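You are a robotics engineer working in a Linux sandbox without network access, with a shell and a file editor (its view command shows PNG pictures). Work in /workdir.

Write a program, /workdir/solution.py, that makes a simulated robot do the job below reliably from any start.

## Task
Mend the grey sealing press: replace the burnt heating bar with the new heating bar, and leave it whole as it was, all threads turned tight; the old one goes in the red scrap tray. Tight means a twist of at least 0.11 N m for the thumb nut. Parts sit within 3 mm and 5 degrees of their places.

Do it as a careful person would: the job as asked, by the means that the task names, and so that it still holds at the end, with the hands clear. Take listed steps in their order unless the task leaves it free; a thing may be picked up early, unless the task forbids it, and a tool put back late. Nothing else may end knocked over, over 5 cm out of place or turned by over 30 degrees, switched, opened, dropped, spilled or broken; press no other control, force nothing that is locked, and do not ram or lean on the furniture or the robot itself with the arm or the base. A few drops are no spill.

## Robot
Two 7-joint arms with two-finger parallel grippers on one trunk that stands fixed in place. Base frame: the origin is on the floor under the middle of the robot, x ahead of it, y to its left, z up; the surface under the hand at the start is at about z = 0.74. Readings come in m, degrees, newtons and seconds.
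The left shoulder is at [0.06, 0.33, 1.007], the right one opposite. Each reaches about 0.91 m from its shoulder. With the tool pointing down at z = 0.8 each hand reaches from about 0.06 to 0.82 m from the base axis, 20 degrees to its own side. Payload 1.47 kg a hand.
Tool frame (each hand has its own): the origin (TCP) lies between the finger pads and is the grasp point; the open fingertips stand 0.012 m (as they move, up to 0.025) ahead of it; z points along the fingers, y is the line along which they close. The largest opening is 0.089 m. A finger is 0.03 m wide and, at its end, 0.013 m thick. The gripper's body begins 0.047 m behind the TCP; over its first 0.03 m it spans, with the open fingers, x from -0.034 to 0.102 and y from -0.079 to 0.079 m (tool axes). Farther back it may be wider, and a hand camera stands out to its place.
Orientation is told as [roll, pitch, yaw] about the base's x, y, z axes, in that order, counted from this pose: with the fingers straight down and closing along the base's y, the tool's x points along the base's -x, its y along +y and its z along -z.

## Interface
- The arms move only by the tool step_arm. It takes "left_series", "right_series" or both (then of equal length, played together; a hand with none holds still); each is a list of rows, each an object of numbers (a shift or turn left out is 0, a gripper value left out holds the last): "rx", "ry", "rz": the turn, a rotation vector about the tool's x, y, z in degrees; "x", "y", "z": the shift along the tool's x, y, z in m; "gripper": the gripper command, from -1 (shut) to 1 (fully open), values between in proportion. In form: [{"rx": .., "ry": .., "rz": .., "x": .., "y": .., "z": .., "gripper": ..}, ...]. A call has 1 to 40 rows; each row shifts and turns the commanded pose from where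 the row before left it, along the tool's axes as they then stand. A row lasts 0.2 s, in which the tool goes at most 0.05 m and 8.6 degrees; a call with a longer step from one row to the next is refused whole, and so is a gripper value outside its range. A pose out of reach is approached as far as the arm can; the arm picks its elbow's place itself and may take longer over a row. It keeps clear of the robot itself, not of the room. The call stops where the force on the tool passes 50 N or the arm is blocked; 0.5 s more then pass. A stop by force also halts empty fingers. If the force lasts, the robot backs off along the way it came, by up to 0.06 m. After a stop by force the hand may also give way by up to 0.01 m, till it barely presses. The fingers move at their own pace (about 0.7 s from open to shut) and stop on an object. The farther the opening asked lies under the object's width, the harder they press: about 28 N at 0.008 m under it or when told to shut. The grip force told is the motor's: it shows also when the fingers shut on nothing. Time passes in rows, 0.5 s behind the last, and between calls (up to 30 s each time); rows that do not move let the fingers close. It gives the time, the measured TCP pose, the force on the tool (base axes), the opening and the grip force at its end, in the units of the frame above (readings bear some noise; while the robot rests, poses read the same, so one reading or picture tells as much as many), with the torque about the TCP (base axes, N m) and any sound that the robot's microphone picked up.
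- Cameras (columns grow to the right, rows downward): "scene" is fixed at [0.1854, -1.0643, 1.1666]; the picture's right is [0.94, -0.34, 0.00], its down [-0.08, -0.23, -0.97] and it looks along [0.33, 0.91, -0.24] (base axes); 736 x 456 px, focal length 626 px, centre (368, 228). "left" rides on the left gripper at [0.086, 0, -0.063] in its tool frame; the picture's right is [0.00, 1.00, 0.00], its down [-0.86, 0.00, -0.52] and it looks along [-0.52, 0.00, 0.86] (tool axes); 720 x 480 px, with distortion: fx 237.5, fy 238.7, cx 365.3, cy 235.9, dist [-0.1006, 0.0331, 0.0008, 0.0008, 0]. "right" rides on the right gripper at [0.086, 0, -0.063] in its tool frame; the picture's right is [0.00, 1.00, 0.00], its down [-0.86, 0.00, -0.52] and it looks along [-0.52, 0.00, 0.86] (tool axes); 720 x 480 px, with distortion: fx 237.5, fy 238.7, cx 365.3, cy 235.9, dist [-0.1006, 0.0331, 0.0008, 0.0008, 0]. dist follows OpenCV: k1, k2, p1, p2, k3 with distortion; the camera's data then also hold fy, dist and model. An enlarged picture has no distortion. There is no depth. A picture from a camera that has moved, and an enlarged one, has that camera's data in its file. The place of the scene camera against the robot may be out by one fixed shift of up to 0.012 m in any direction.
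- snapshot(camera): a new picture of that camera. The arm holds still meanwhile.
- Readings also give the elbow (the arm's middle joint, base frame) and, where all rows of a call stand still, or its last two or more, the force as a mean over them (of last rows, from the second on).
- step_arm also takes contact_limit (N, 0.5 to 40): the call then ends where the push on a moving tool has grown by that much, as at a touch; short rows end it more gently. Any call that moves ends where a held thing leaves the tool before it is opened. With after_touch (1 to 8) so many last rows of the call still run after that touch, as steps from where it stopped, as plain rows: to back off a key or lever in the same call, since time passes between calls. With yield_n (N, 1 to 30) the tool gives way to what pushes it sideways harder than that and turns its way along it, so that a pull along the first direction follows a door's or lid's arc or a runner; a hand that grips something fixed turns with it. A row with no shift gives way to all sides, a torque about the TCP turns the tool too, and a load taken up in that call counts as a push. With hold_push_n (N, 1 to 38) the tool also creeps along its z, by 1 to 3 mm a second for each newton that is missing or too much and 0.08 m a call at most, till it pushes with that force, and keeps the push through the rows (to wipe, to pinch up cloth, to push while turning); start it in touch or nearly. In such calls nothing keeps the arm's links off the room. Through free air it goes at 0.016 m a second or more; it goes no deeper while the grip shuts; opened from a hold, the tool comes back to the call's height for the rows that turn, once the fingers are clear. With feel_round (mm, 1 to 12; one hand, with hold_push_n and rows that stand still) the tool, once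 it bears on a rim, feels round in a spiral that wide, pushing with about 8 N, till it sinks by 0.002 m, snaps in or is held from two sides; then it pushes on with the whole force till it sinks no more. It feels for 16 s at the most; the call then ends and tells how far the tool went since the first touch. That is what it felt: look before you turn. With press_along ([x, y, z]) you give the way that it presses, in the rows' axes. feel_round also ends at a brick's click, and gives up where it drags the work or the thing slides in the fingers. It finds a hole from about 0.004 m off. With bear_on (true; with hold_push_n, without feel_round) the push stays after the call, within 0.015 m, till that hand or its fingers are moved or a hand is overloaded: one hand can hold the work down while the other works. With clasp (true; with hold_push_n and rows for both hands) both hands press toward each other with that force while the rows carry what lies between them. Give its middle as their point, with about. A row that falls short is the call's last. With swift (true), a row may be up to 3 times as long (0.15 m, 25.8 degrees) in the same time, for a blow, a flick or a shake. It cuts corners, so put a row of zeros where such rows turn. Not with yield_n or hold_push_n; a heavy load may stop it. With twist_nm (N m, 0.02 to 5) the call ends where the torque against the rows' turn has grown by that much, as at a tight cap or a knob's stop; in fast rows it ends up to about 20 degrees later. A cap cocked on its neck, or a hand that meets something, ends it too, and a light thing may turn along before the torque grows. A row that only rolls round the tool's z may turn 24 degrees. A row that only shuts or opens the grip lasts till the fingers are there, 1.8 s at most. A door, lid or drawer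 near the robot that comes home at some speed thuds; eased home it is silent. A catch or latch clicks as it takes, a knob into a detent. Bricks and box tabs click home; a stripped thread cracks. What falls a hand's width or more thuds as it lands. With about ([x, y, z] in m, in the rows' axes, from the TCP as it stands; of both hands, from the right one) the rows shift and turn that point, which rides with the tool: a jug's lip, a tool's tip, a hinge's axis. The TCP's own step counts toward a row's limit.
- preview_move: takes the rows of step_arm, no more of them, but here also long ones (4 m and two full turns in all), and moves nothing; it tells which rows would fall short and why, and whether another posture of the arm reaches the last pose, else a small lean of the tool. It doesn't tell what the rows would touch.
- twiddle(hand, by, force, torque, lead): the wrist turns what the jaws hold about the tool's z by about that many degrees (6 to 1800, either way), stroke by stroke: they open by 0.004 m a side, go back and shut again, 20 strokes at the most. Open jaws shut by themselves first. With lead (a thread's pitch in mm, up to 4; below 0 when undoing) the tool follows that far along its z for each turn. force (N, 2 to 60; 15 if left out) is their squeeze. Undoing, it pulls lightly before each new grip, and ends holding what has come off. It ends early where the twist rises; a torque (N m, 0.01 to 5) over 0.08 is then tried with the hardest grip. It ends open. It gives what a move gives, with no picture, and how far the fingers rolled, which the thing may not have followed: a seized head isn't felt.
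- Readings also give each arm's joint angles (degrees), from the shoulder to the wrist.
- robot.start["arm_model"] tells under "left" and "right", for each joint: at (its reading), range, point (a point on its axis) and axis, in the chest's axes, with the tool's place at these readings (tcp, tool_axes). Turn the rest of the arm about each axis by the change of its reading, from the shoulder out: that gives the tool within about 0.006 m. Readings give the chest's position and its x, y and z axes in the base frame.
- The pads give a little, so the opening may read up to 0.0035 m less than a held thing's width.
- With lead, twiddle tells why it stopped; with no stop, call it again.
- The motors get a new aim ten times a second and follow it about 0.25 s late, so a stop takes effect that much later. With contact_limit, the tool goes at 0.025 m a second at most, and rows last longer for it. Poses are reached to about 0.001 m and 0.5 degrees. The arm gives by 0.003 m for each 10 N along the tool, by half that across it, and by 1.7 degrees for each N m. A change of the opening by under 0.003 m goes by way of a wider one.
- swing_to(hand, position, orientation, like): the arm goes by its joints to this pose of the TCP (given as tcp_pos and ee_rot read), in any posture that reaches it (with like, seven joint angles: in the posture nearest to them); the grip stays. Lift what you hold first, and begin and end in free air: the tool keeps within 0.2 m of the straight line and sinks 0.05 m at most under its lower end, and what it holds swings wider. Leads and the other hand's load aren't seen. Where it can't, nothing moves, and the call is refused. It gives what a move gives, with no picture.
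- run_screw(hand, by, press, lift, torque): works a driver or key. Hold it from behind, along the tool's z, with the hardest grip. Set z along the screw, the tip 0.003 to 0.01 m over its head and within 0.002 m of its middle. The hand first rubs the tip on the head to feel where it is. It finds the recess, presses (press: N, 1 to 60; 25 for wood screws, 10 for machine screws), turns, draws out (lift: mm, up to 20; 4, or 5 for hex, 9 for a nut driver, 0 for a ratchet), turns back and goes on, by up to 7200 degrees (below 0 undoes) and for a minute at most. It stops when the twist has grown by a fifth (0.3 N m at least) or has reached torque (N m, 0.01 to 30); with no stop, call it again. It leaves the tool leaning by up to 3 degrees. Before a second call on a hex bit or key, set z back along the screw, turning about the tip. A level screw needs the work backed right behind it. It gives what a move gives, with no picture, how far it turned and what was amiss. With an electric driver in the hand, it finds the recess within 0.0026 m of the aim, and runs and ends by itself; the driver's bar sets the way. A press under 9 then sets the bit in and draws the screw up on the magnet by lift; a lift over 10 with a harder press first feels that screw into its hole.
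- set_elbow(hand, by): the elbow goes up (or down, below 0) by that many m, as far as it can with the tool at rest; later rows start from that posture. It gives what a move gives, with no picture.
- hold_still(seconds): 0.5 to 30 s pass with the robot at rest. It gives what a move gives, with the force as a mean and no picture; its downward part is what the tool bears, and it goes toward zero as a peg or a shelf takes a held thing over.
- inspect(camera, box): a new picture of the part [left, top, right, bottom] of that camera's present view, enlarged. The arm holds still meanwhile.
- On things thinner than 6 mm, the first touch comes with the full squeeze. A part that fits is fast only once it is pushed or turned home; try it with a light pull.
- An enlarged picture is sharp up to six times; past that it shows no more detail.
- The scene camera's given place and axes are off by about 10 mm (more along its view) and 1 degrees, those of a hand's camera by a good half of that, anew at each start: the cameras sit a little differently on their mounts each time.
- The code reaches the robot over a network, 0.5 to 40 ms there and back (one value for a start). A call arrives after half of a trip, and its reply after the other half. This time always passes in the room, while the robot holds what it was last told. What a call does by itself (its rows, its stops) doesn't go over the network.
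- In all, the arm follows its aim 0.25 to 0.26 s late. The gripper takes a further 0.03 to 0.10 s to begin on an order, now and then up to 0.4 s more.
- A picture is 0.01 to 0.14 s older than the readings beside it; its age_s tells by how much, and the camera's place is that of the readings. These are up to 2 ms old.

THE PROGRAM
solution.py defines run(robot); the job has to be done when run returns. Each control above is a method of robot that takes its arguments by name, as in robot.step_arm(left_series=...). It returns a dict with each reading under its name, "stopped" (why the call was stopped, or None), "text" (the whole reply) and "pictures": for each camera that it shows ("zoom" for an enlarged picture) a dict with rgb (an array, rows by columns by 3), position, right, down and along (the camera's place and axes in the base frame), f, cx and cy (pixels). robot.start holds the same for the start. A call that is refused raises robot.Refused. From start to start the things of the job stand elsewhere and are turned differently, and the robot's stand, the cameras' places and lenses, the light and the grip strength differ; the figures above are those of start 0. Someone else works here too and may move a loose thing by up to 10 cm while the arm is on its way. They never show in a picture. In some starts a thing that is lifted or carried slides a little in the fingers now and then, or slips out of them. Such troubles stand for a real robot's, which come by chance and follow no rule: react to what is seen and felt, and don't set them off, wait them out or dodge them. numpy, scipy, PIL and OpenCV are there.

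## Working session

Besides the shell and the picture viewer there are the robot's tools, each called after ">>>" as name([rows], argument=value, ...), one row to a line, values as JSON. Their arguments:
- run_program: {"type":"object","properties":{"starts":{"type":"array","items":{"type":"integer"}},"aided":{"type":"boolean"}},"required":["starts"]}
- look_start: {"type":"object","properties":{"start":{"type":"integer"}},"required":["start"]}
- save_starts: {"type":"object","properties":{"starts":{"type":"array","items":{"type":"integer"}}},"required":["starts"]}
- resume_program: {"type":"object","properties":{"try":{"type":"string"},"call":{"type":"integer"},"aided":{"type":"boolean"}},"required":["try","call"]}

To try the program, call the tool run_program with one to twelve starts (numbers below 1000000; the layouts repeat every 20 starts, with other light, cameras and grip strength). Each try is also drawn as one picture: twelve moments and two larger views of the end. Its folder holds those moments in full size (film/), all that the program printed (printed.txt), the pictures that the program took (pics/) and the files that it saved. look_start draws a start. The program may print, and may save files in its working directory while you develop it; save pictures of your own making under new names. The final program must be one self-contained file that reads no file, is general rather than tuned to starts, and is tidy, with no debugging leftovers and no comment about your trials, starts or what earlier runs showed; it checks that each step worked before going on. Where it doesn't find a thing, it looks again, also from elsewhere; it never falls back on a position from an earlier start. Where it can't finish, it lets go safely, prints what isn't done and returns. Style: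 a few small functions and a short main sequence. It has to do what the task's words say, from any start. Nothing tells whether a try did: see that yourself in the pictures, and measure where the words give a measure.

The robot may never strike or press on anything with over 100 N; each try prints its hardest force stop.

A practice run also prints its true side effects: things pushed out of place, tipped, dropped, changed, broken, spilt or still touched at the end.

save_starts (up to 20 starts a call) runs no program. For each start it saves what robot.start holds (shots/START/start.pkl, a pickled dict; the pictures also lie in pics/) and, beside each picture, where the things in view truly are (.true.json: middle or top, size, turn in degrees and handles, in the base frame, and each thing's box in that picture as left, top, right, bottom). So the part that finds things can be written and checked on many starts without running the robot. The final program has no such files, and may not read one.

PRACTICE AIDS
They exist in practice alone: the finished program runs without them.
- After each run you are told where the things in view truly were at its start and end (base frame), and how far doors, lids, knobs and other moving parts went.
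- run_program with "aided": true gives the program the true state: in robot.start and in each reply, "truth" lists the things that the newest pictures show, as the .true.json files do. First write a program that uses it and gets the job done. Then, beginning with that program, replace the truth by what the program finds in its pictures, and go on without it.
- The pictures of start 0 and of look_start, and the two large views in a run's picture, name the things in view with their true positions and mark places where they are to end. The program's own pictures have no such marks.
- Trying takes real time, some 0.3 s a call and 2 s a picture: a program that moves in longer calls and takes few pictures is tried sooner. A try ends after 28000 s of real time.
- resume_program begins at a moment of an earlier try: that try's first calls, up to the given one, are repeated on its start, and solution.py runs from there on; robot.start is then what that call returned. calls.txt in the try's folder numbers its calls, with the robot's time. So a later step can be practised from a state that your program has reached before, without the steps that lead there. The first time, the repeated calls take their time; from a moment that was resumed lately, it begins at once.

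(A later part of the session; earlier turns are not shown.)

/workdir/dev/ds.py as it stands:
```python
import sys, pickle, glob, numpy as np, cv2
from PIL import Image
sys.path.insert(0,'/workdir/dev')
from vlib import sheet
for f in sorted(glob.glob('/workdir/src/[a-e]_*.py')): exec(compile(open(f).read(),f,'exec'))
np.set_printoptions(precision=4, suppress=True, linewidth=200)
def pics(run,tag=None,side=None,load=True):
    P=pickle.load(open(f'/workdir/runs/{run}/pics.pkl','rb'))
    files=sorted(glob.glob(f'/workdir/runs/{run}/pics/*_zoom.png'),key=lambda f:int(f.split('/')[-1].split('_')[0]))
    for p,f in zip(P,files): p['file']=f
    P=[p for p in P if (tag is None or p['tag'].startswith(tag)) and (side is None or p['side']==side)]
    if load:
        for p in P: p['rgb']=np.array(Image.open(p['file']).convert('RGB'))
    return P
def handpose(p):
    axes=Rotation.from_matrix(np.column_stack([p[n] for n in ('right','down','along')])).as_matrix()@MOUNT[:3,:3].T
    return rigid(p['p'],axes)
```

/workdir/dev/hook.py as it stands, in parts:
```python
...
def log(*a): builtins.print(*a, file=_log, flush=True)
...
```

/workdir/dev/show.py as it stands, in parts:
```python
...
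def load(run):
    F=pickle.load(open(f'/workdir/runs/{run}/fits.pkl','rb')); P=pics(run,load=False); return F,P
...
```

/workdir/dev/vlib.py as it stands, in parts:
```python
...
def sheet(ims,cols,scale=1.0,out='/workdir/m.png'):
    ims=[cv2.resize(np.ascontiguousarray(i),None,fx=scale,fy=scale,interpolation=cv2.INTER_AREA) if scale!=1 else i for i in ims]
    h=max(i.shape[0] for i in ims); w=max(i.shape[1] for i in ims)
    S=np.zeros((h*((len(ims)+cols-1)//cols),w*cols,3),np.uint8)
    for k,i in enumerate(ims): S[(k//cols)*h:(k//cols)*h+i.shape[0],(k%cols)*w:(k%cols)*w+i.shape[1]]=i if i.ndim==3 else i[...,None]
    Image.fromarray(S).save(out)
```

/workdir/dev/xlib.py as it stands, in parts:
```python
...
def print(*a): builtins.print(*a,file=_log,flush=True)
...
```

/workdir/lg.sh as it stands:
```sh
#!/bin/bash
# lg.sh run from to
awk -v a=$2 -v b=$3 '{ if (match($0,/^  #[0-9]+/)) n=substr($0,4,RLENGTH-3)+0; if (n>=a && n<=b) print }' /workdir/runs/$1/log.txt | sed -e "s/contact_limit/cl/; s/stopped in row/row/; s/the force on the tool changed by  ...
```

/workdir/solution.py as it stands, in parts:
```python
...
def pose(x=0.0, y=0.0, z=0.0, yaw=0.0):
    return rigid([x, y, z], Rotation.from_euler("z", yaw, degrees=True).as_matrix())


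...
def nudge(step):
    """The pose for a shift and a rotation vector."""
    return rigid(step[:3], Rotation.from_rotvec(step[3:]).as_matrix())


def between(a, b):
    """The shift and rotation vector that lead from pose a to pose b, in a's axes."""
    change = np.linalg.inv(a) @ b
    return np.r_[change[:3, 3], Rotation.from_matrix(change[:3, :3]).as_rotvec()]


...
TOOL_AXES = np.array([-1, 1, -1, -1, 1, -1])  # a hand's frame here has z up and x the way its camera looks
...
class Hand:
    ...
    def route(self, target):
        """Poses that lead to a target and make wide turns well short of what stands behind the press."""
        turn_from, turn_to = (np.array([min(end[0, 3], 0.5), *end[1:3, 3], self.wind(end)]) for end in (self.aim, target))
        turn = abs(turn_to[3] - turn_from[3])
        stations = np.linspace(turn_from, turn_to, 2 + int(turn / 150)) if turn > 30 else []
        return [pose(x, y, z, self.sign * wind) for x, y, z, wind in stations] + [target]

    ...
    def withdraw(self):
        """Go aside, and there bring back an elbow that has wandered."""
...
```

```bash
cd /workdir; ./lg.sh 019_start112 690 793 175 | grep -v " 1 g " | awk 'NR<14 || NR>30' | sed 's/ q=.*\] STOP/ STOP/; s/ q=.*//' 
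```

```text
 #690 t=968.5 l 3 p=[0.5673 0.2283 0.9007] r=[0.1 -0.3 79.7] F=[0.2 -0.4 0.4] Tz=0.0 w=0.0884
 #693 t=970.5 l 2 p=[0.6258 0.2183 0.9] r=[0. 0.2 79.8] F=[0.2 -0.4 0.] Tz=-0.01 w=0.0884
FIT 75 NUT loose [615. 162.7 800.1] [0.1 -0.3 79.7] moved [-0.2 0.4 0.1] agree [0.97] [([0.615, 0.163, 0.808], 71.0, 0), ([0.55, -0.06, 0.803], -84.0, 0)]
FIT 76 NUT flat [615. 162.6 800.] [0. -0. 79.7] moved [-0. -0. 0.] agree [0.97] [([0.615, 0.163, 0.808], 71.0, 0), ([0.55, -0.06, 0.803], -84.0, 0)]
STEP screw_down #695 t=971.5 ['thumb nut']
 #696 t=972.8 l 2 p=[0.5665 0.2292 0.9004] r=[-0.2 0.1 79.8] F=[0.6 -0.1 0.3] Tz=-0.02 w=0.0884
 #699 t=974.8 l 2 p=[0.6248 0.2174 0.8997] r=[0. 0.2 79.7] F=[0. -0.2 0.1] Tz=-0.01 w=0.0884
FIT 77 NUT loose [615. 162.7 799.8] [0. -0.1 79.7] moved [0.1 0. -0.2] agree [0.95] [([0.615, 0.163, 0.808], 71.0, 0), ([0.55, -0.06, 0.803], -84.0, 0)]
FIT 78 NUT flat [614.9 162.7 800.] [0. -0. 79.7] moved [-0.1 0. -0.] agree [0.95] [([0.615, 0.163, 0.808], 71.0, 0), ([0.55, -0.06, 0.803], -84.0, 0)]
 #702 t=979.4 l 15 p=[0.6162 0.1615 0.8993] r=[0.2 -0.3 139.8] F=[-0.7 0. 0.4] Tz=0.03 w=0.0884
 #704 t=982.6 l 5 {'cl': 10} p=[0.6149 0.1637 0.8595] r=[0.1 -0.4 139.8] F=[-0.2 -1.5 -0.1] Tz=-0.02 w=0.0349
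 #705 t=983.4 l 1 p=[0.615 0.1637 0.8596] r=[0.1 -0.3 139.8] F=[0.1 0.2 0.] Tz=-0.02 w=0.0349
 #706 t=985.3 l 7 {'cl': 6} p=[0.6146 0.1629 0.834] r=[0.1 -0.3 139.7] F=[-0.2 -0.5 -0.2] Tz=-0.01 w=0.0349
 #735 t=1033.2 l 11 {'twist_nm': 0.12} p=[0.6151 0.1624 0.8322] r=[-0.1 -0.4 9.9] F=[-0.3 0.4 2.1] Tz=0.01 w=0.0226
 #737 t=1036.0 l 7 p=[0.6148 0.1633 0.8317] r=[0. -0.1 140.2] F=[-0.1 -0.5 0.5] Tz=-0.02 w=0.0311
 #739 t=1039.6 l 11 {'twist_nm': 0.12} p=[0.6156 0.1627 0.8317] r=[-0.1 -0.3 9.8] F=[0.8 -1.9 0.1] Tz=0.01 w=0.0231
 #741 t=1042.5 l 7 p=[0.6147 0.1622 0.8311] r=[0.2 0.1 140.1] F=[0.3 0.7 -0.5] Tz=0.04 w=0.0309
 #743 t=1046.1 l 11 {'twist_nm': 0.12} p=[0.6152 0.1626 0.8311] r=[0.1 -0.3 9.8] F=[0.8 -0.3 0.] Tz=-0.02 w=0.0225
 #745 t=1049.0 l 7 p=[0.6157 0.1624 0.8322] r=[0.1 0.1 140.] F=[-0.3 0. 0.3] Tz=0.04 w=0.0303
 #747 t=1052.7 l 11 {'twist_nm': 0.12} p=[0.6145 0.1627 0.8318] r=[-0.3 0. 9.6] F=[-2.2 -1.7 1.7] Tz=-0.01 w=0.0227
 #749 t=1055.7 l 7 p=[0.6142 0.1622 0.8318] r=[0. 0.1 140.] F=[0. -0.5 0.5] Tz=0.0 w=0.0308
 #751 t=1059.3 l 11 {'twist_nm': 0.12} p=[0.6149 0.1628 0.8318] r=[-0.1 -0.5 9.9] F=[2.1 -0.4 0.4] Tz=-0.01 w=0.0228
 #753 t=1062.6 l 7 p=[0.6147 0.1638 0.8312] r=[-0.1 0. 140.1] F=[0.1 0.2 1.3] Tz=-0.03 w=0.0304
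 #755 t=1066.2 l 11 {'twist_nm': 0.12} p=[0.615 0.1625 0.8309] r=[0. -0.2 9.8] F=[0.1 -1.2 0.2] Tz=0.02 w=0.0224
 #757 t=1069.0 l 7 p=[0.6146 0.1621 0.8316] r=[0.1 0. 140.1] F=[0.2 -0.2 0.7] Tz=-0.01 w=0.0304
 #759 t=1072.7 l 11 {'twist_nm': 0.12} p=[0.6151 0.1625 0.8314] r=[0.1 0.1 9.8] F=[-0.4 0.3 0.5] Tz=-0.06 w=0.0226
 #761 t=1075.5 l 7 p=[0.6156 0.1632 0.8313] r=[0.1 -0.1 139.9] F=[1.2 -0.5 0.2] Tz=0.01 w=0.031
 #763 t=1079.2 l 11 {'twist_nm': 0.12} p=[0.6154 0.1628 0.8309] r=[0. -0.1 9.8] F=[-0.1 0.2 -0.7] Tz=0.0 w=0.0227
 #765 t=1082.0 l 7 p=[0.6146 0.1625 0.8318] r=[0.1 -0.1 140.1] F=[0.9 0.2 -0.7] Tz=-0.02 w=0.0307
 #767 t=1085.6 l 11 {'twist_nm': 0.12} p=[0.6149 0.1626 0.8317] r=[0.1 -0.1 9.6] F=[-0.3 -0.1 -0.6] Tz=0.03 w=0.0225
 #769 t=1088.6 l 7 p=[0.6147 0.1624 0.8311] r=[-0.2 -0.1 139.7] F=[-0.2 -0.6 0.] Tz=0.01 w=0.0302
 #771 t=1092.2 l 11 {'twist_nm': 0.12} p=[0.6145 0.1627 0.8308] r=[-0.2 -0.3 9.7] F=[-0.6 -1.3 -0.1] Tz=-0.01 w=0.0228
 #773 t=1095.1 l 7 p=[0.6148 0.163 0.8316] r=[-0.2 0. 140.] F=[0.4 0.2 -0.6] Tz=-0.02 w=0.0308
 #775 t=1098.7 l 11 {'twist_nm': 0.12} p=[0.615 0.1627 0.8316] r=[-0.1 -0.1 9.7] F=[0.6 -0.5 0.] Tz=0.04 w=0.0228
 #777 t=1101.5 l 7 p=[0.6147 0.163 0.832] r=[-0.2 -0.1 140.] F=[0.4 1.5 -0.3] Tz=0.0 w=0.0309
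 #779 t=1104.9 l 11 {'twist_nm': 0.12} p=[0.6151 0.1629 0.8324] r=[-0.1 0.1 39.2] F=[0.4 1.1 -0.4] Tz=-0.07 w=0.0221 STOP row 10 (left hand): the torque gr
 #781 t=1109.3 l 13 p=[0.6142 0.1632 0.8304] r=[-0.3 0.2 140.1] F=[-0.5 0.6 0.7] Tz=0.02 w=0.0303
 #783 t=1115.3 l 31 {'twist_nm': 0.19} p=[0.6147 0.1629 0.8307] r=[-0.1 -0.2 120.1] F=[2.7 0.2 0.2] Tz=-0.08 w=0.0224 STOP row 11 (left hand): the torque gre
 #785 t=1117.5 l 4 p=[0.6147 0.1634 0.9003] r=[-0.1 -0.2 120.2] F=[0.2 0. -0.5] Tz=-0.05 w=0.0364
 #787 t=1121.8 l 13 p=[0.3577 0.4504 1.0595] r=[-0.2 0.2 60.3] F=[0.2 0.6 -0.2] Tz=0.0 w=0.0887
 #788 t=1124.1 l 9 p=[0.5655 0.2266 0.9011] r=[0.1 -0.2 79.9] F=[0. -0.9 -0.1] Tz=0.0 w=0.0887
 #791 t=1126.1 l 2 p=[0.6234 0.2178 0.8996] r=[0.1 -0.2 79.8] F=[0.1 0. 0.3] Tz=0.02 w=0.0887
FIT 79 NUT loose [614.8 162.6 795.6] [0.1 -0.2 79.7] moved [-0.1 0.2 -4.4] agree [0.92] [([0.615, 0.163, 0.803], 46.0, 0), ([0.55, -0.06, 0.803], -84.0, 0)]
FIT 80 NUT flat [614.9 162.7 795.] [-0. -0. 79.7] moved [0.1 -0.1 0.] agree [0.92] [([0.615, 0.163, 0.803], 46.0, 0), ([0.55, -0.06, 0.803], -84.0, 0)]
STEP move #793 t=1127.1 ['press arm', 'press', '[0. 0. 12.] [0. 0. 0.]']
```

```bash
cd /workdir; grep -ho "heard: [a-z ,]*" runs/019*/log.txt | sort | uniq -c; ./lg.sh 019_start106 236 246 190 | sed 's/ q=.*\] STOP/ STOP/; s/ q=.*//'; echo; ./lg.sh 019_start106 286 312 190| sed 's/ q=.*\] STOP/ STOP/; s/ q=.*//'; echo; ./lg.sh 019_start101 789 840 190| sed 's/ q=.*\] STOP/ STOP/; s/ q=.*//' | grep -v " 1 g"
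```

```text
 #236 t=364.7 l 7 p=[0.6165 0.1605 0.8318] r=[0.2 -0.2 9.1] F=[0.1 0.6 -0.6] Tz=0.0 w=0.0305
 #237 t=365.7 l 1 g p=[0.6167 0.1602 0.8318] r=[0.2 -0.2 9.6] F=[1. 0.8 0.8] Tz=-0.04 w=0.0224
 #238 t=368.0 l 9 p=[0.6169 0.1599 0.8323] r=[-0.1 -0.1 139.8] F=[-0.8 0.3 0.6] Tz=-0.02 w=0.0224
 #239 t=369.5 l 5 p=[0.6169 0.1599 0.8358] r=[-0.1 -0.1 139.6] F=[0.3 -0.4 -0.6] Tz=0.0 w=0.0224
 #240 t=371.6 l 7 {'cl': 14} p=[0.6167 0.1595 0.8557] r=[-0.1 -0.1 139.6] F=[0.2 0.3 -0.4] Tz=0.0 w=0.0002 STOP row 7 (left hand): the held thing left the tool; the command
PRINT the thumb nut slipped out of the left hand; trying again
 #241 t=372.7 l 1 g p=[0.6167 0.1595 0.8557] r=[-0.1 -0.1 139.6] F=[-0.8 -1. -0.1] Tz=-0.01 w=0.0299
 #242 t=373.8 l 3 p=[0.6156 0.1593 0.9009] r=[-0.1 -0.1 139.6] F=[-0.2 -0.3 -0.2] Tz=-0.01 w=0.0299
 #243 t=375.1 l 1 g p=[0.6156 0.1592 0.9009] r=[-0.1 -0.1 139.6] F=[-0.4 -0.2 -0.6] Tz=0.03 w=0.0886
 #244 t=375.9 r 1 g p=[0.3605 -0.4504 1.0597] r=[-0.1 0. -59.8] F=[0.2 0.6 0.7] Tz=-0.03 w=0.089
STEP move #244 t=375.9 ['thumb nut', '[712. 142. 740.] [0. 0. 90.]']
 #245 t=379.1 l 13 p=[0.566 0.225 0.9001] r=[0. 0.2 81.2] F=[0.2 -0.3 1.2] Tz=-0.01 w=0.0886

 #286 t=435.1 r 1 g p=[0.611 0.0469 0.9006] r=[0. 0.1 -92.7] F=[-0.1 -0.1 0.2] Tz=0.01 w=0.0448
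 #287 t=437.8 r 6 {'cl': 10} p=[0.6108 0.044 0.8455] r=[0. 0. -92.9] F=[0. -0.9 0.5] Tz=0.03 w=0.0448
 #288 t=438.6 r 1 p=[0.6105 0.0441 0.8454] r=[0. 0. -92.8] F=[0.1 -0.9 0.7] Tz=-0.01 w=0.0448
 #289 t=440.5 r 7 {'cl': 6} p=[0.6109 0.0432 0.8197] r=[0. 0. -92.9] F=[-0.2 0.5 -0.4] Tz=-0.02 w=0.0448
 #290 t=441.6 r 1 g p=[0.6109 0.0432 0.8197] r=[0. 0. -92.9] F=[0. -0.5 0.7] Tz=0.01 w=0.0247
 #291 t=443.6 r 7 {'cl': 14} p=[0.61 0.0433 0.8403] r=[0. 0. -92.8] F=[-0.5 0.8 -0.1] Tz=0.01 w=0.0247
STEP put #291 t=443.6 ['right', '[646. -164. 740.] [0. 0. 30.]']
 #292 t=446.4 r 34 p=[0.4995 0.0368 0.8159] r=[0.1 -0.2 -94.4] F=[0.7 -0.8 0.1] Tz=0.02 w=0.0001 STOP row 12 (right hand): the held thing left the tool; the commanded pose 
PRINT the cloth cover slipped out of the right hand; trying again
 #293 t=447.2 l 1 g p=[0.36 0.4502 1.0598] r=[0. -0.2 60.1] F=[0.4 -0.1 -0.1] Tz=0.02 w=0.089
 #294 t=448.1 r 1 g p=[0.4977 0.0384 0.8158] r=[0. -0.2 -94.1] F=[0. -1. -0.7] Tz=0.0 w=0.03
 #295 t=449.6 r 5 p=[0.4981 0.0373 0.8999] r=[0. -0.2 -94.1] F=[-0.2 0.2 -0.1] Tz=0.01 w=0.03
 #296 t=450.8 r 1 g p=[0.4981 0.0373 0.9003] r=[0. -0.2 -94.1] F=[-0.2 0.6 -0.4] Tz=0.01 w=0.0885
STEP move #296 t=450.8 ['cloth cover', '[646. -164. 740.] [0. 0. 30.]']
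 #297 t=451.7 r 2 p=[0.5517 0.0773 0.8997] r=[-0.3 -0.2 -92.6] F=[-0.2 -0.5 0.7] Tz=-0.04 w=0.0885
 #301 t=453.7 r 2 p=[0.6097 0.0756 0.8995] r=[-0.2 0. -92.6] F=[0.3 0. -0.3] Tz=0.02 w=0.0885
FIT 21 COVER loose [614.3 35.3 773.4] [1. 2.3 87.4] moved [-9.1 -3.8 -18.6] agree [0.33, 0.74] [([0.548, 0.046, 0.752], -90.0, 90)]
 #305 t=458.7 r 16 p=[0.5209 -0.1987 1.0794] r=[0. 0.2 0.4] F=[-0.5 0.4 0.2] Tz=-0.01 w=0.0885
 #307 t=462.4 l 10 p=[0.5211 0.1999 1.0813] r=[0.1 0.2 0.1] F=[0.5 0.7 -0.3] Tz=0.0 w=0.089
SEARCH COVER 0.47 [480. 158. 740.] [0. 0. 93.] [38, 39]
SEARCH COVER 0.33 [608. 54. 792.] [0. 0. 87.] [38, 39]
 #311 t=466.9 l 10 p=[0.3592 0.451 1.0605] r=[-0.1 -0.2 59.8] F=[-0.3 0.2 -0.2] Tz=0.02 w=0.089
 #312 t=470.0 r 13 p=[0.4165 0.1863 0.8994] r=[-0.1 0. -86.9] F=[-0.9 0.7 1.3] Tz=0.01 w=0.0885

 #789 t=1092.9 r 22 {'cl': 4} p=[0.5439 0.0835 0.8438] r=[-0.1 1.4 103.4] F=[0.3 -1.2 -0.6] Tz=0.02 w=0.0308 STOP row 18 (right hand): force
 #790 t=1110.0 r 3 {'hold_push_n': 4, 'feel_round': 4} p=[0.5447 0.0838 0.8427] r=[-0.2 3.6 103.1] F=[-1. -0.2 3.7] Tz=-0.03 w=0.0308
PRINT the press arm does not go down into its place; trying again
 #792 t=1112.7 r 7 {'cl': 14} p=[0.5449 0.0841 0.862] r=[-0.2 3.5 103.1] F=[0.4 0.5 -1.8] Tz=-0.01 w=0.0308
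STEP put #792 t=1112.7 ['right', '[538. -362. 740.] [0. 0. 175.]']
 #793 t=1120.5 r 36 p=[0.5346 -0.3614 0.9055] r=[0. 1.7 175.] F=[0.2 -0.3 -2.2] Tz=-0.01 w=0.0308
 #794 t=1125.8 r 10 {'cl': 6} p=[0.5376 -0.3608 0.8089] r=[0. 1.9 174.9] F=[0.4 -0.3 -2.8] Tz=0.04 w=0.0308
 #795 t=1129.5 r 22 {'cl': 4} p=[0.5361 -0.361 0.7808] r=[0.1 2. 174.9] F=[-1.1 0.2 -2.3] Tz=-0.01 w=0.0308 STOP row 16 (right hand): force
 #797 t=1132.1 r 6 p=[0.5376 -0.361 0.9002] r=[-0.2 1.7 175.] F=[-1.5 -0.5 -0.5] Tz=0.0 w=0.0442
STEP move #799 t=1134.0 ['press arm', 'press', '[0. 0. 12.] [0. 0. 0.]']
 #800 t=1135.6 r 2 p=[0.5772 -0.4256 0.8995] r=[-0.2 -0.1 175.2] F=[-0.4 0.3 -0.1] Tz=-0.02 w=0.089
 #803 t=1137.7 r 2 p=[0.5822 -0.3651 0.8993] r=[-0.2 -0.1 175.2] F=[0.4 0.3 -0.3] Tz=0.01 w=0.089
FIT 79 ARM loose [537.8 -361.1 739.4] [0.1 0.2 174.8] moved [0.3 -0.9 -0.6] agree [0.93, 1.0] [([0.544, 0.081, 0.798], -77.0, 0), ([0.523, -0.36, 0.762], -5.0, 0)]
FIT 80 ARM flat [537.7 -361. 740.] [0. -0. 174.8] moved [0.1 -0. -0.] agree [0.93, 1.0] [([0.544, 0.081, 0.798], -77.0, 0), ([0.523, -0.36, 0.762], -5.0, 0)]
 #806 t=1143.8 r 18 p=[0.4727 0.1228 0.9014] r=[-0.2 0. -76.5] F=[-0.4 0. -0.3] Tz=-0.01 w=0.089
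 #810 t=1145.8 r 2 p=[0.5315 0.1389 0.9003] r=[-0.3 0. -76.5] F=[0.4 -1.1 0.7] Tz=0.0 w=0.089
FIT 81 NUTS flat [544.6 81.2 792.] [0. 0. 103.2] moved [0.2 -0.2 0.] agree [0.97, 0.95] [([0.518, 0.194, 0.803], -47.0, 0), ([0.571, -0.031, 0.803], -49.0, 0)]
FIT 82 NUTS flat [544.6 81.2 792.] [0. 0. 103.2] moved [0. -0. 0.] agree [0.97, 0.95] [([0.518, 0.194, 0.803], -47.0, 0), ([0.571, -0.031, 0.803], -49.0, 0)]
 #814 t=1151.3 r 18 p=[0.5774 -0.4236 0.8991] r=[-0.2 0.1 174.9] F=[-0.9 -0.1 -0.3] Tz=-0.01 w=0.089
 #817 t=1153.4 r 2 p=[0.5816 -0.3651 0.8986] r=[-0.2 0.1 174.9] F=[0.1 -0.2 -1.1] Tz=0.01 w=0.089
FIT 83 ARM loose [538.1 -360.8 738.8] [-0.3 0.6 174.8] moved [-0.3 -0.3 -1.2] agree [0.93, 1.0] [([0.544, 0.081, 0.798], -77.0, 0), ([0.523, -0.36, 0.762], -5.0, 0)]
 #820 t=1155.6 r 2 p=[0.5373 -0.3612 0.8983] r=[-0.2 0.5 174.8] F=[0.6 0. -0.2] Tz=0.03 w=0.089
 #822 t=1161.2 r 11 {'cl': 10} p=[0.535 -0.3621 0.7992] r=[-0.2 0.4 174.8] F=[-0.8 -0.3 0.3] Tz=0.03 w=0.0508
 #823 t=1162.0 r 1 p=[0.5351 -0.362 0.7995] r=[-0.2 0.5 174.8] F=[0.2 0.8 0.1] Tz=-0.02 w=0.0508
 #824 t=1162.7 r 1 p=[0.5369 -0.3609 0.7987] r=[-0.2 0.5 174.8] F=[-0.5 -0.4 0.3] Tz=0.0 w=0.0508
 #825 t=1165.3 r 7 {'cl': 6} p=[0.5379 -0.3609 0.7738] r=[-0.2 0.5 174.8] F=[0.1 -0.1 0.9] Tz=0.0 w=0.0508
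 #827 t=1168.3 r 7 {'cl': 14} p=[0.5371 -0.3607 0.7931] r=[-0.5 0.6 174.8] F=[0.8 0.5 -2.8] Tz=0.03 w=0.0308
STEP put #827 t=1168.3 ['right', '[544.6 81.2 804.] [0. 0. 103.2]']
 #828 t=1172.9 r 39 p=[0.4973 -0.1885 0.8386] r=[0. -0.3 147.3] F=[-0.7 0.5 -0.1] Tz=0.01 w=0.0002 STOP row 20 (right hand): the held thing left the tool; the commanded p
PRINT the press arm slipped out of the right hand; trying again
 #831 t=1176.0 r 4 p=[0.4977 -0.1905 0.901] r=[-0.1 -0.1 147.2] F=[0.5 0. 0.3] Tz=0.0 w=0.03
STEP move #832 t=1177.1 ['press arm', 'press', '[0. 0. 12.] [0. 0. 0.]']
 #833 t=1179.0 r 7 p=[0.5771 -0.424 0.9019] r=[-0.2 0.2 175.1] F=[-0.1 1.2 0.4] Tz=0.03 w=0.0888
 #836 t=1181.0 r 2 p=[0.5797 -0.366 0.9009] r=[0. 0.1 174.8] F=[-0.8 0. 0.] Tz=0.02 w=0.0888
FIT 84 ARM loose [538.1 -360.8 738.8] [-0.3 0.6 174.8] moved [0. 0. 0.] agree [0.0, 0.0] [([0.544, 0.081, 0.798], -77.0, 0), ([0.526, -0.106, 0.759], -14.0, 178)]
 #839 t=1188.2 r 28 p=[0.5212 -0.2015 1.0797] r=[-0.1 0.1 0.1] F=[-0.5 0.3 0.5] Tz=0.01 w=0.0888
```

```bash
cd /workdir; cat > dev/sp.py <<'EOF'
# sp.py cols scale run:idx,idx ...   -> m.png
from ds import *
ims=[]
for a in sys.argv[3:]:
    run,ids=a.split(':'); P=pics(run,load=False)
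    for i in ids.split(','): ims.append(np.array(Image.open(P[int(i)]['file']).convert('RGB')))
sheet(ims,int(sys.argv[1]),float(sys.argv[2]))
EOF
grep -m1 -A3 "SEARCH" <(./lg.sh 019_start101 839 850) | cut -c1-100; cd dev; python sp.py 2 1.0 019_start106:38,39 019_start101:$(grep -A400 "slipped" ../runs/019_start101/log.txt | grep -m1 SEARCH | sed 's/.*\[\([0-9]*\), \([0-9]*\)\]$/\1,\2/'); cat vlib.py | grep -A12 "def sheet"
```

```text
SEARCH ARM 0.16 [484. -32. 804.] [0. 0. 168.] [137, 138]
SEARCH ARM 0.26 [426. -512. 740.] [0. 0. -54.] [137, 138]
 #845 t=1199.6 l 10 p=[0.3641 0.45 1.0598] r=[-0.2 -0.1 59.9] F=[-0.5 0.5 -0.1] Tz=0.01 w=0.0883 q=[
 #846 t=1202.7 r 12 p=[0.3513 -0.5111 0.9009] r=[0. -0.1 -53.9] F=[-0.5 0.2 0.5] Tz=0.01 w=0.0888 q=
def sheet(ims,cols,scale=1.0,out='/workdir/m.png'):
    ims=[cv2.resize(np.ascontiguousarray(i),None,fx=scale,fy=scale,interpolation=cv2.INTER_AREA) if scale!=1 else i for i in ims]
    h=max(i.shape[0] for i in ims); w=max(i.shape[1] for i in ims)
    S=np.zeros((h*((len(ims)+cols-1)//cols),w*cols,3),np.uint8)
    for k,i in enumerate(ims): S[(k//cols)*h:(k//cols)*h+i.shape[0],(k%cols)*w:(k%cols)*w+i.shape[1]]=i if i.ndim==3 else i[...,None]
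    Image.fromarray(S).save(out)
```

View /workdir/m.png

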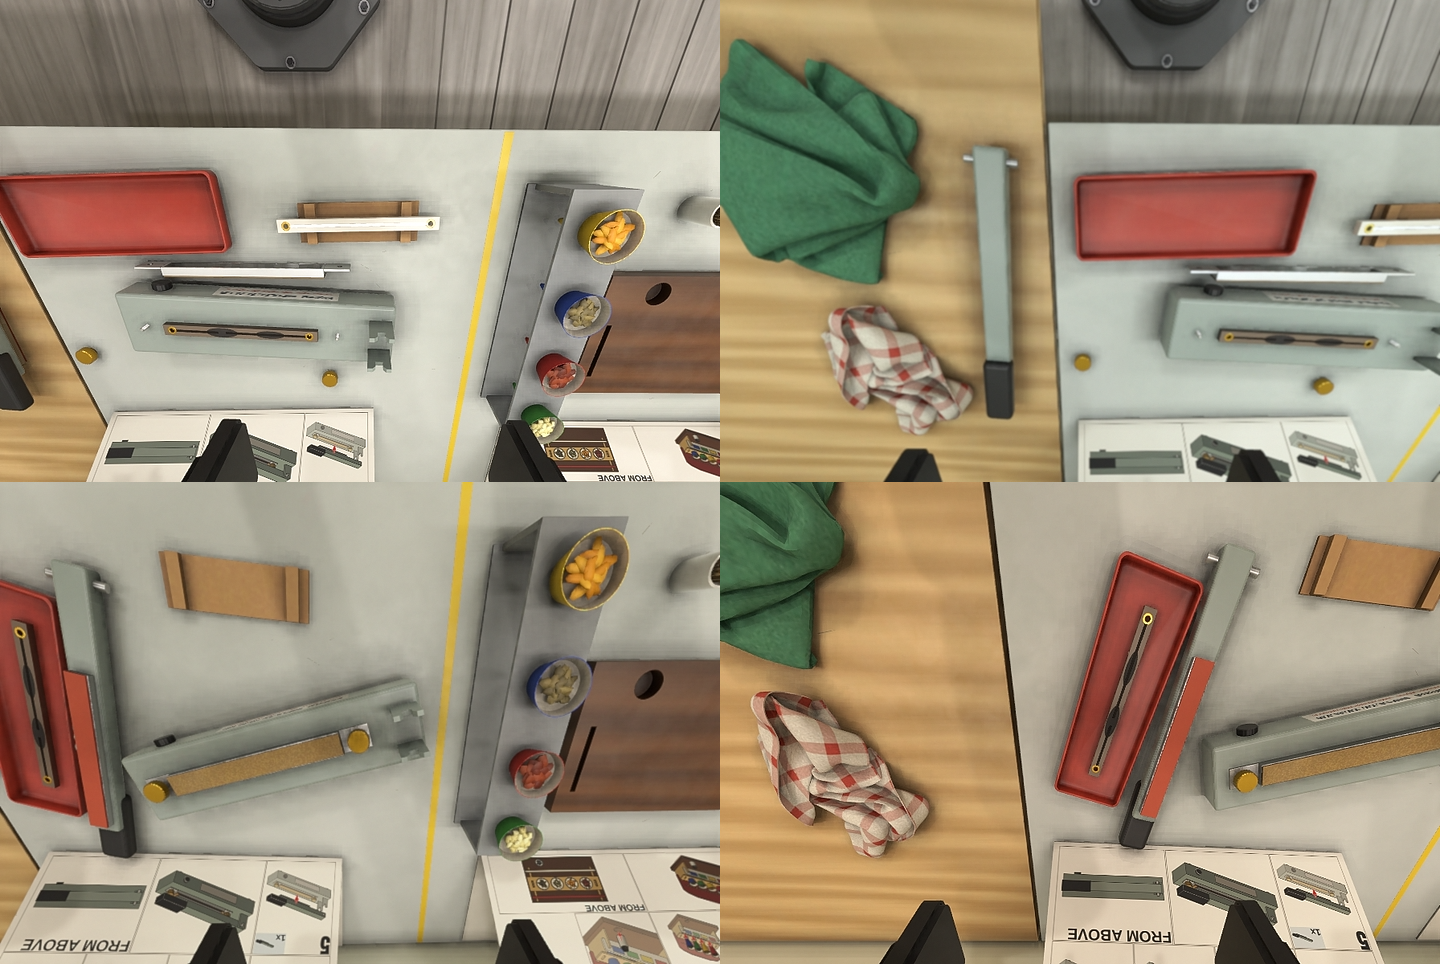

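```bash
cd /workdir; for r in runs/019*; do echo $r $(stat -c %y $r/calls.txt | cut -c12-19) $(stat -c %y $r/solution.py | cut -c12-19) $(ls $r/pics | wc -l); done; head -5 runs/019_start100/calls.txt | cut -c1-200; python - <<'EOF'
import pickle,numpy as np
s=pickle.load(open('/workdir/shots/0/start.pkl','rb'))
for side in ('left','right'):
    m=s['arm_model'][side]; print(side, {k:(v if k!='joints' else '') for k,v in m.items()})
    for j in m['joints']: print('  ',j)
EOF
cat dev/xlib.py | head -40; python -c "
import json;d=json.load(open('/workdir/shots/0/pics/000_left.true.json')) if 0 else None"; ls shots/0 shots/0/pics
```

```text
runs/019_start100 00:00:00 12:26:55 300
runs/019_start101 00:00:00 12:26:35 436
runs/019_start103 00:00:00 12:26:35 320
runs/019_start106 00:00:00 12:26:35 414
runs/019_start112 00:00:00 12:26:56 288
runs/019_start114 00:00:00 12:26:35 264
1 0.1 s inspect
2 0.1 s inspect
3 1.3 s step_arm
4 2.3 s hold_still
5 2.3 s inspect
left {'at': [74.44, -28.69, -53.94, 122.36, -23.52, 76.65, -150.11], 'range': [[-175.0, 175.0], [-116.0, 118.0], [-175.0, 175.0], [-3.0, 181.0], [-175.0, 175.0], [-95.0, 178.0], [-175.0, 175.0]], 'point': [[0.06, 0.33, 0.0], [0.06, 0.33, 0.0], [0.0223, 0.4655, 0.257], [0.0704, 0.4508, 0.2719], [0.389, 0.3035, 0.262], [0.389, 0.3035, 0.262], [0.455, 0.2656, 0.165]], 'axis': [[0.0, 0.0, -1.0], [0.9633, 0.2683, 0.0], [0.1288, -0.4625, -0.8772], [0.3768, 0.8411, -0.3881], [-0.8438, 0.4845, 0.2308], [0.498, 0.8672, 0.0002], [-0.0002, -0.0002, 1.0]], 'slides': [False, False, False, False, False, False, False], 'tcp': [0.455, 0.2657, 0.0152], 'tool_axes': [[-1.0, -0.0004, -0.0002], [-0.0004, 1.0, 0.0002], [0.0002, 0.0002, -1.0]]}
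import numpy as np, cv2, pickle, time
from scipy.spatial.transform import Rotation as Rot
np.set_printoptions(precision=4, suppress=True, linewidth=160)
import builtins
_log=open('log.txt','w')
def print(*a): builtins.print(*a,file=_log,flush=True)
R0=np.diag([-1.,1.,-1.])
def rpy(r,p,y): return Rot.from_euler('xyz',[r,p,y],degrees=True).as_matrix()@R0
def down(y): return rpy(0,0,y)
class W:
    n=0
class Hand:
    def __init__(s,robot,side):
        s.robot=robot; s.side=side; W.last=robot.start; W.truth={}; s.note(robot.start); s.sync()
    def sync(s,g=1.0):
        if g==1: s.cp,s.cR=s.p,s.R
        else:
            s.cp=s.cp+g*(s.p-s.cp); s.cR=s.cR@Rot.from_rotvec(g*Rot.from_matrix(s.cR.T@s.R).as_rotvec()).as_matrix()
    def note(s,r):
        W.last=r
        if r.get('truth'): W.truth=r['truth']
        return r
    def get(s,k): return np.array(W.last[s.side+'_'+k])
    @property
    def p(s): return s.get('tcp_pos')
    @property
    def R(s): return rpy(*s.get('ee_rot'))
    def say(s,tag=''):
        print(f"#{W.n} {tag} t={W.last['time_s']} {s.side} p={s.p} r={s.get('ee_rot')} F={s.get('contact_force')} T={s.get('torque')} w={s.get('gripper_width')} g={s.get('grip_force')} {str(W.last['stopped'] or '')[:70]}", {k:v for k,v in W.last.items() if 'sound' in k or 'heard' in k} or '')
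    def call(s,name,**k):
        W.n+=1
        r=getattr(s.robot,name)(**k)
        if r.get('truth'): W.truth=r['truth']
        if s.side+'_tcp_pos' in r: s.note(r)
        return r
    def rows(s,p,R,step=0.04,turn=8.0):
        p0,Ra=s.cp,s.cR
        rv=Rot.from_matrix(Ra.T@R).as_rotvec(degrees=True)
        n=int(max(1,np.ceil(np.linalg.norm(p-p0)/step),np.ceil(np.linalg.norm(rv)/turn)))
        out=[]
shots/0:
pics
start.pkl

shots/0/pics:
000_left.json
000_left.png
000_left.true.json
000_right.json
000_right.png
000_right.true.json
000_scene.json
000_scene.png
000_scene.true.jsonTraceback (most recent call last):
  File "<stdin>", line 5, in <module>
KeyError: 'joints'
```

```bash
cd /workdir; cat > xmk.sh <<'EOF'
#!/bin/bash
# xmk.sh dev/exp.py : src + hook + experiment (defines mend)
cd /workdir; cat src/[a-z]_*.py dev/hook.py "$@" > solution.py; python -m pyflakes solution.py 2>/dev/null | grep -v redefinition; python -m py_compile solution.py && wc -l solution.py; rm -rf __pycache__
EOF
chmod +x xmk.sh; cat > dev/x1.py <<'EOF'

def rolled(a): return nudge(np.radians([0,0,0,a,0,0]))
def preview(hand, targets):
    path=[hand.aim]+list(targets); steps=[between(a,b) for a,b in zip(path,path[1:])]
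    rows=[dict(zip(("x","y","z","rx","ry","rz"),(np.r_[s[:3],np.degrees(s[3:])]*TOOL_AXES).tolist())) for s in steps]
    r=hand.robot.preview_move(**{hand.side+'_series':rows}); return r['text']
def mend(bench):
    for h in bench.hands: h.withdraw()
    first=True
    for h in bench.hands:
        for x,z in ((0.42,0.93),(0.5,0.93)):
          for yaw in (0,180,90,270):
            out=[]
            for lean in (-90,-45,45,90):
                v=pose(x,0,z,yaw*h.sign); t=preview(h,h.route(v)+[v@rolled(lean/2),v@rolled(lean)])
                if first: log(t); first=False
                out.append(f"{lean} wrist{(v@rolled(lean))[:2,2].round(1)}: {t[:230]!r}")
            log(h.side,x,z,'wind',yaw); [log('    ',o) for o in out]
EOF
./xmk.sh dev/x1.py
```

```text
971 solution.py
```

>>> run_program(starts=[100], aided=true)

```text
start 100: the program ran to its end; ended at 11 s after 70 calls; force stops 0; side effects: none; picture: runs/020_start100/film.png
truly, at the start (base frame, m): grey press body middle [0.619, 0.068, 0.789], turned -82.0 degrees; new heating bar middle [0.484, 0.02, 0.756], turned -79.0 degrees; cloth cover middle [0.626, 0.049, 0.798], turned -82.0 degrees; press arm middle [0.624, 0.064, 0.827], turned -82.0 degrees; thumb nut middle [0.609, 0.164, 0.803], turned -82.0 degrees; thumb nut middle [0.643, -0.066, 0.803], turned -82.0 degrees; scrap tray top [0.567, -0.23, 0.744], turned 178.0 degrees; yellow sample cone middle [0.437, 0.315, 0.806], turned -90.0 degrees; blue sample cone middle [0.513, 0.315, 0.806], turned -90.0 degrees; red sample cone middle [0.589, 0.315, 0.806], turned -90.0 degrees; red scrap tray middle [0.567, -0.23, 0.751], turned 178.0 degrees; cone carrier middle [0.551, 0.315, 0.782], turned -90.0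 degrees; card rest middle [0.484, 0.02, 0.746], turned -79.0 degrees; green sample cone middle [0.665, 0.315, 0.806], turned -90.0 degrees; toothpick pot middle [0.426, 0.47, 0.769], turned -90.0 degrees; leaflet middle [0.828, -0.058, 0.873], turned -93.0 degrees
truly, at the end (base frame, m): grey press body middle [0.619, 0.068, 0.789], turned -82.0 degrees; new heating bar middle [0.484, 0.02, 0.756], turned -79.0 degrees; cloth cover middle [0.626, 0.049, 0.798], turned -82.0 degrees; press arm middle [0.624, 0.064, 0.827], turned -82.0 degrees; thumb nut middle [0.609, 0.164, 0.803], turned -82.0 degrees; thumb nut middle [0.643, -0.066, 0.803], turned -82.0 degrees; scrap tray top [0.567, -0.23, 0.744], turned 178.0 degrees; yellow sample cone middle [0.437, 0.315, 0.806], turned -90.0 degrees; toothpick pot middle [0.426, 0.47, 0.769], turned -90.0 degrees; blue sample cone middle [0.513, 0.315, 0.806], turned -90.0 degrees; green t-shirt middle [0.406, -0.585, 0.762]; red sample cone middle [0.589, 0.315, 0.806], turned -90.0 degrees; cone carrier middle [0.551, 0.315, 0.782], turned -90.0 degrees; stand plinth middle [0.587, 0.53, 0.752], turned -90.0 degrees; green sample cone middle [0.665, 0.315, 0.806], turned -90.0 degrees; red checked tea towel middle [0.643, -0.567, 0.759]
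[#68] The press is mended.
```

```bash
cd /workdir; grep -v "^  #" runs/020_start100/log.txt | cut -c1-200 | head -12; grep -v "^  #" runs/020_start100/log.txt | awk '/wind/{h=$0} /wrist/{ if ($0 ~ /short/) print h, $0}' | cut -c1-260 | head -40; grep "^  #" runs/020_start100/log.txt | cut -c1-200
```

```text
every row is in reach
left 0.42 0.93 wind 0
     -90 wrist[0. 1.]: 'every row is in reach'
     -45 wrist[0.  0.7]: 'every row is in reach'
     45 wrist[ 0.  -0.7]: 'every row is in reach'
     90 wrist[ 0. -1.]: 'every row is in reach'
left 0.42 0.93 wind 180
     -90 wrist[-0. -1.]: 'every row is in reach'
     -45 wrist[-0.  -0.7]: 'every row is in reach'
     45 wrist[0.  0.7]: 'every row is in reach'
     90 wrist[0. 1.]: 'every row is in reach'
left 0.42 0.93 wind 90
left 0.42 0.93 wind 90      90 wrist[ 1. -0.]: 'left hand would fall short: row 3 (row 3: the arm is stretched; short by 0.001 m and 12.0 degrees; no clear posture reaches the last pose from here; it does with the tool turned by [0.0, -21.0, 21.0] degrees abou
left 0.42 0.93 wind 270      -90 wrist[ 1. -0.]: 'left hand would fall short: row 6 (row 6: the arm is stretched; short by 0.0 m and 15.0 degrees; no clear posture reaches the last pose from here; it does with the tool turned by [0.0, -21.0, 21.0] degrees abou
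left 0.42 0.93 wind 270      90 wrist[-1.  0.]: "left hand would fall short: row 6 (row 6: the arm would meet the robot's body; short by 0.0 m and 23.0 degrees; another posture of the arm reaches the last pose)"
left 0.5 0.93 wind 0      90 wrist[ 0. -1.]: 'left hand would fall short: row 5 (row 5: the arm is stretched; short by 0.001 m and 30.0 degrees; no clear posture reaches the last pose from here; it does with the tool turned by [0.0, 0.0, -30.0] degrees about t
left 0.5 0.93 wind 180      -90 wrist[-0. -1.]: 'left hand would fall short: row 5 (row 5: the arm is stretched; short by 0.001 m and 30.0 degrees; no clear posture reaches the last pose from here; it does with the tool turned by [0.0, 0.0, -30.0] degrees abou
left 0.5 0.93 wind 90      90 wrist[ 1. -0.]: 'left hand would fall short: row 3 (row 3: the arm is stretched; short by 0.001 m and 47.0 degrees; no clear posture reaches the last pose from here)'
left 0.5 0.93 wind 270      -90 wrist[ 1. -0.]: 'left hand would fall short: row 6 (row 6: the arm is stretched; short by 0.0 m and 47.0 degrees; no clear posture reaches the last pose from here)'
right 0.42 0.93 wind 90      -90 wrist[1. 0.]: 'right hand would fall short: row 3 (row 3: the arm is stretched; short by 0.002 m and 12.0 degrees; no clear posture reaches the last pose from here; it does with the tool turned by [0.0, 21.0, -21.0] degrees abo
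right 0.42 0.93 wind 270      -90 wrist[-1. -0.]: "right hand would fall short: row 6 (row 6: the arm would meet the robot's body; short by 0.0 m and 23.0 degrees; another posture of the arm reaches the last pose)"
right 0.42 0.93 wind 270      90 wrist[1. 0.]: 'right hand would fall short: row 6 (row 6: the arm is stretched; short by 0.0 m and 15.0 degrees; no clear posture reaches the last pose from here; it does with the tool turned by [0.0, 21.0, -21.0] degrees about
right 0.5 0.93 wind 0      -90 wrist[0. 1.]: 'right hand would fall short: row 5 (row 5: the arm is stretched; short by 0.001 m and 30.0 degrees; no clear posture reaches the last pose from here; it does with the tool turned by [21.0, 0.0, 21.0] degrees about 
right 0.5 0.93 wind 180      90 wrist[-0.  1.]: 'right hand would fall short: row 5 (row 5: the arm is stretched; short by 0.002 m and 30.0 degrees; no clear posture reaches the last pose from here; it does with the tool turned by [21.0, 0.0, 21.0] degrees abo
right 0.5 0.93 wind 90      -90 wrist[1. 0.]: 'right hand would fall short: row 3 (row 3: the arm is stretched; short by 0.002 m and 47.0 degrees; no clear posture reaches the last pose from here)'
right 0.5 0.93 wind 270      90 wrist[1. 0.]: 'right hand would fall short: row 6 (row 6: the arm is stretched; short by 0.0 m and 47.0 degrees; no clear posture reaches the last pose from here)'
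  #1 t=2.6 l 10  p=[0.359  0.4494 1.0607] r=[ 0.  0. 60.] F=[ 0.7 -0.6 -0.4] Tz=-0.01 w=0.0887 q=[ 12.9 -35.  -25.4]  
  #2 SWING left [-20.3, -30.4, -1.2, 129.8, -0.6, 80.7, -141.1] [0.3601, 0.45, 1.0596]
  #3 t=6.7 r 10  p=[ 0.3593 -0.4517  1.0593] r=[  0.3  -0.1 -60. ] F=[ 0.1 -0.3 -0.1] Tz=0.03 w=0.0887 q=[ 42.9 -48.7 -42.8]  
  #4 SWING right [-20.2, -30.6, -1.2, 129.9, -0.6, 80.6, -141.1] [0.36, -0.4502, 1.0599]
  #69 t=10.1 l 1 g  p=[0.3599 0.45   1.0599] r=[ 0.   0.1 60.1] F=[ 0.6 -0.4  0.4] Tz=0.02 w=0.0887 q=[-20.1 -30.5  -1.3]  
  #70 t=10.8 r 1 g  p=[ 0.3598 -0.4501  1.0601] r=[  0.1  -0.1 -60. ] F=[-0.7 -0.7  0. ] Tz=-0.01 w=0.0887 q=[-20.1 -30.7  -1.3]  
```

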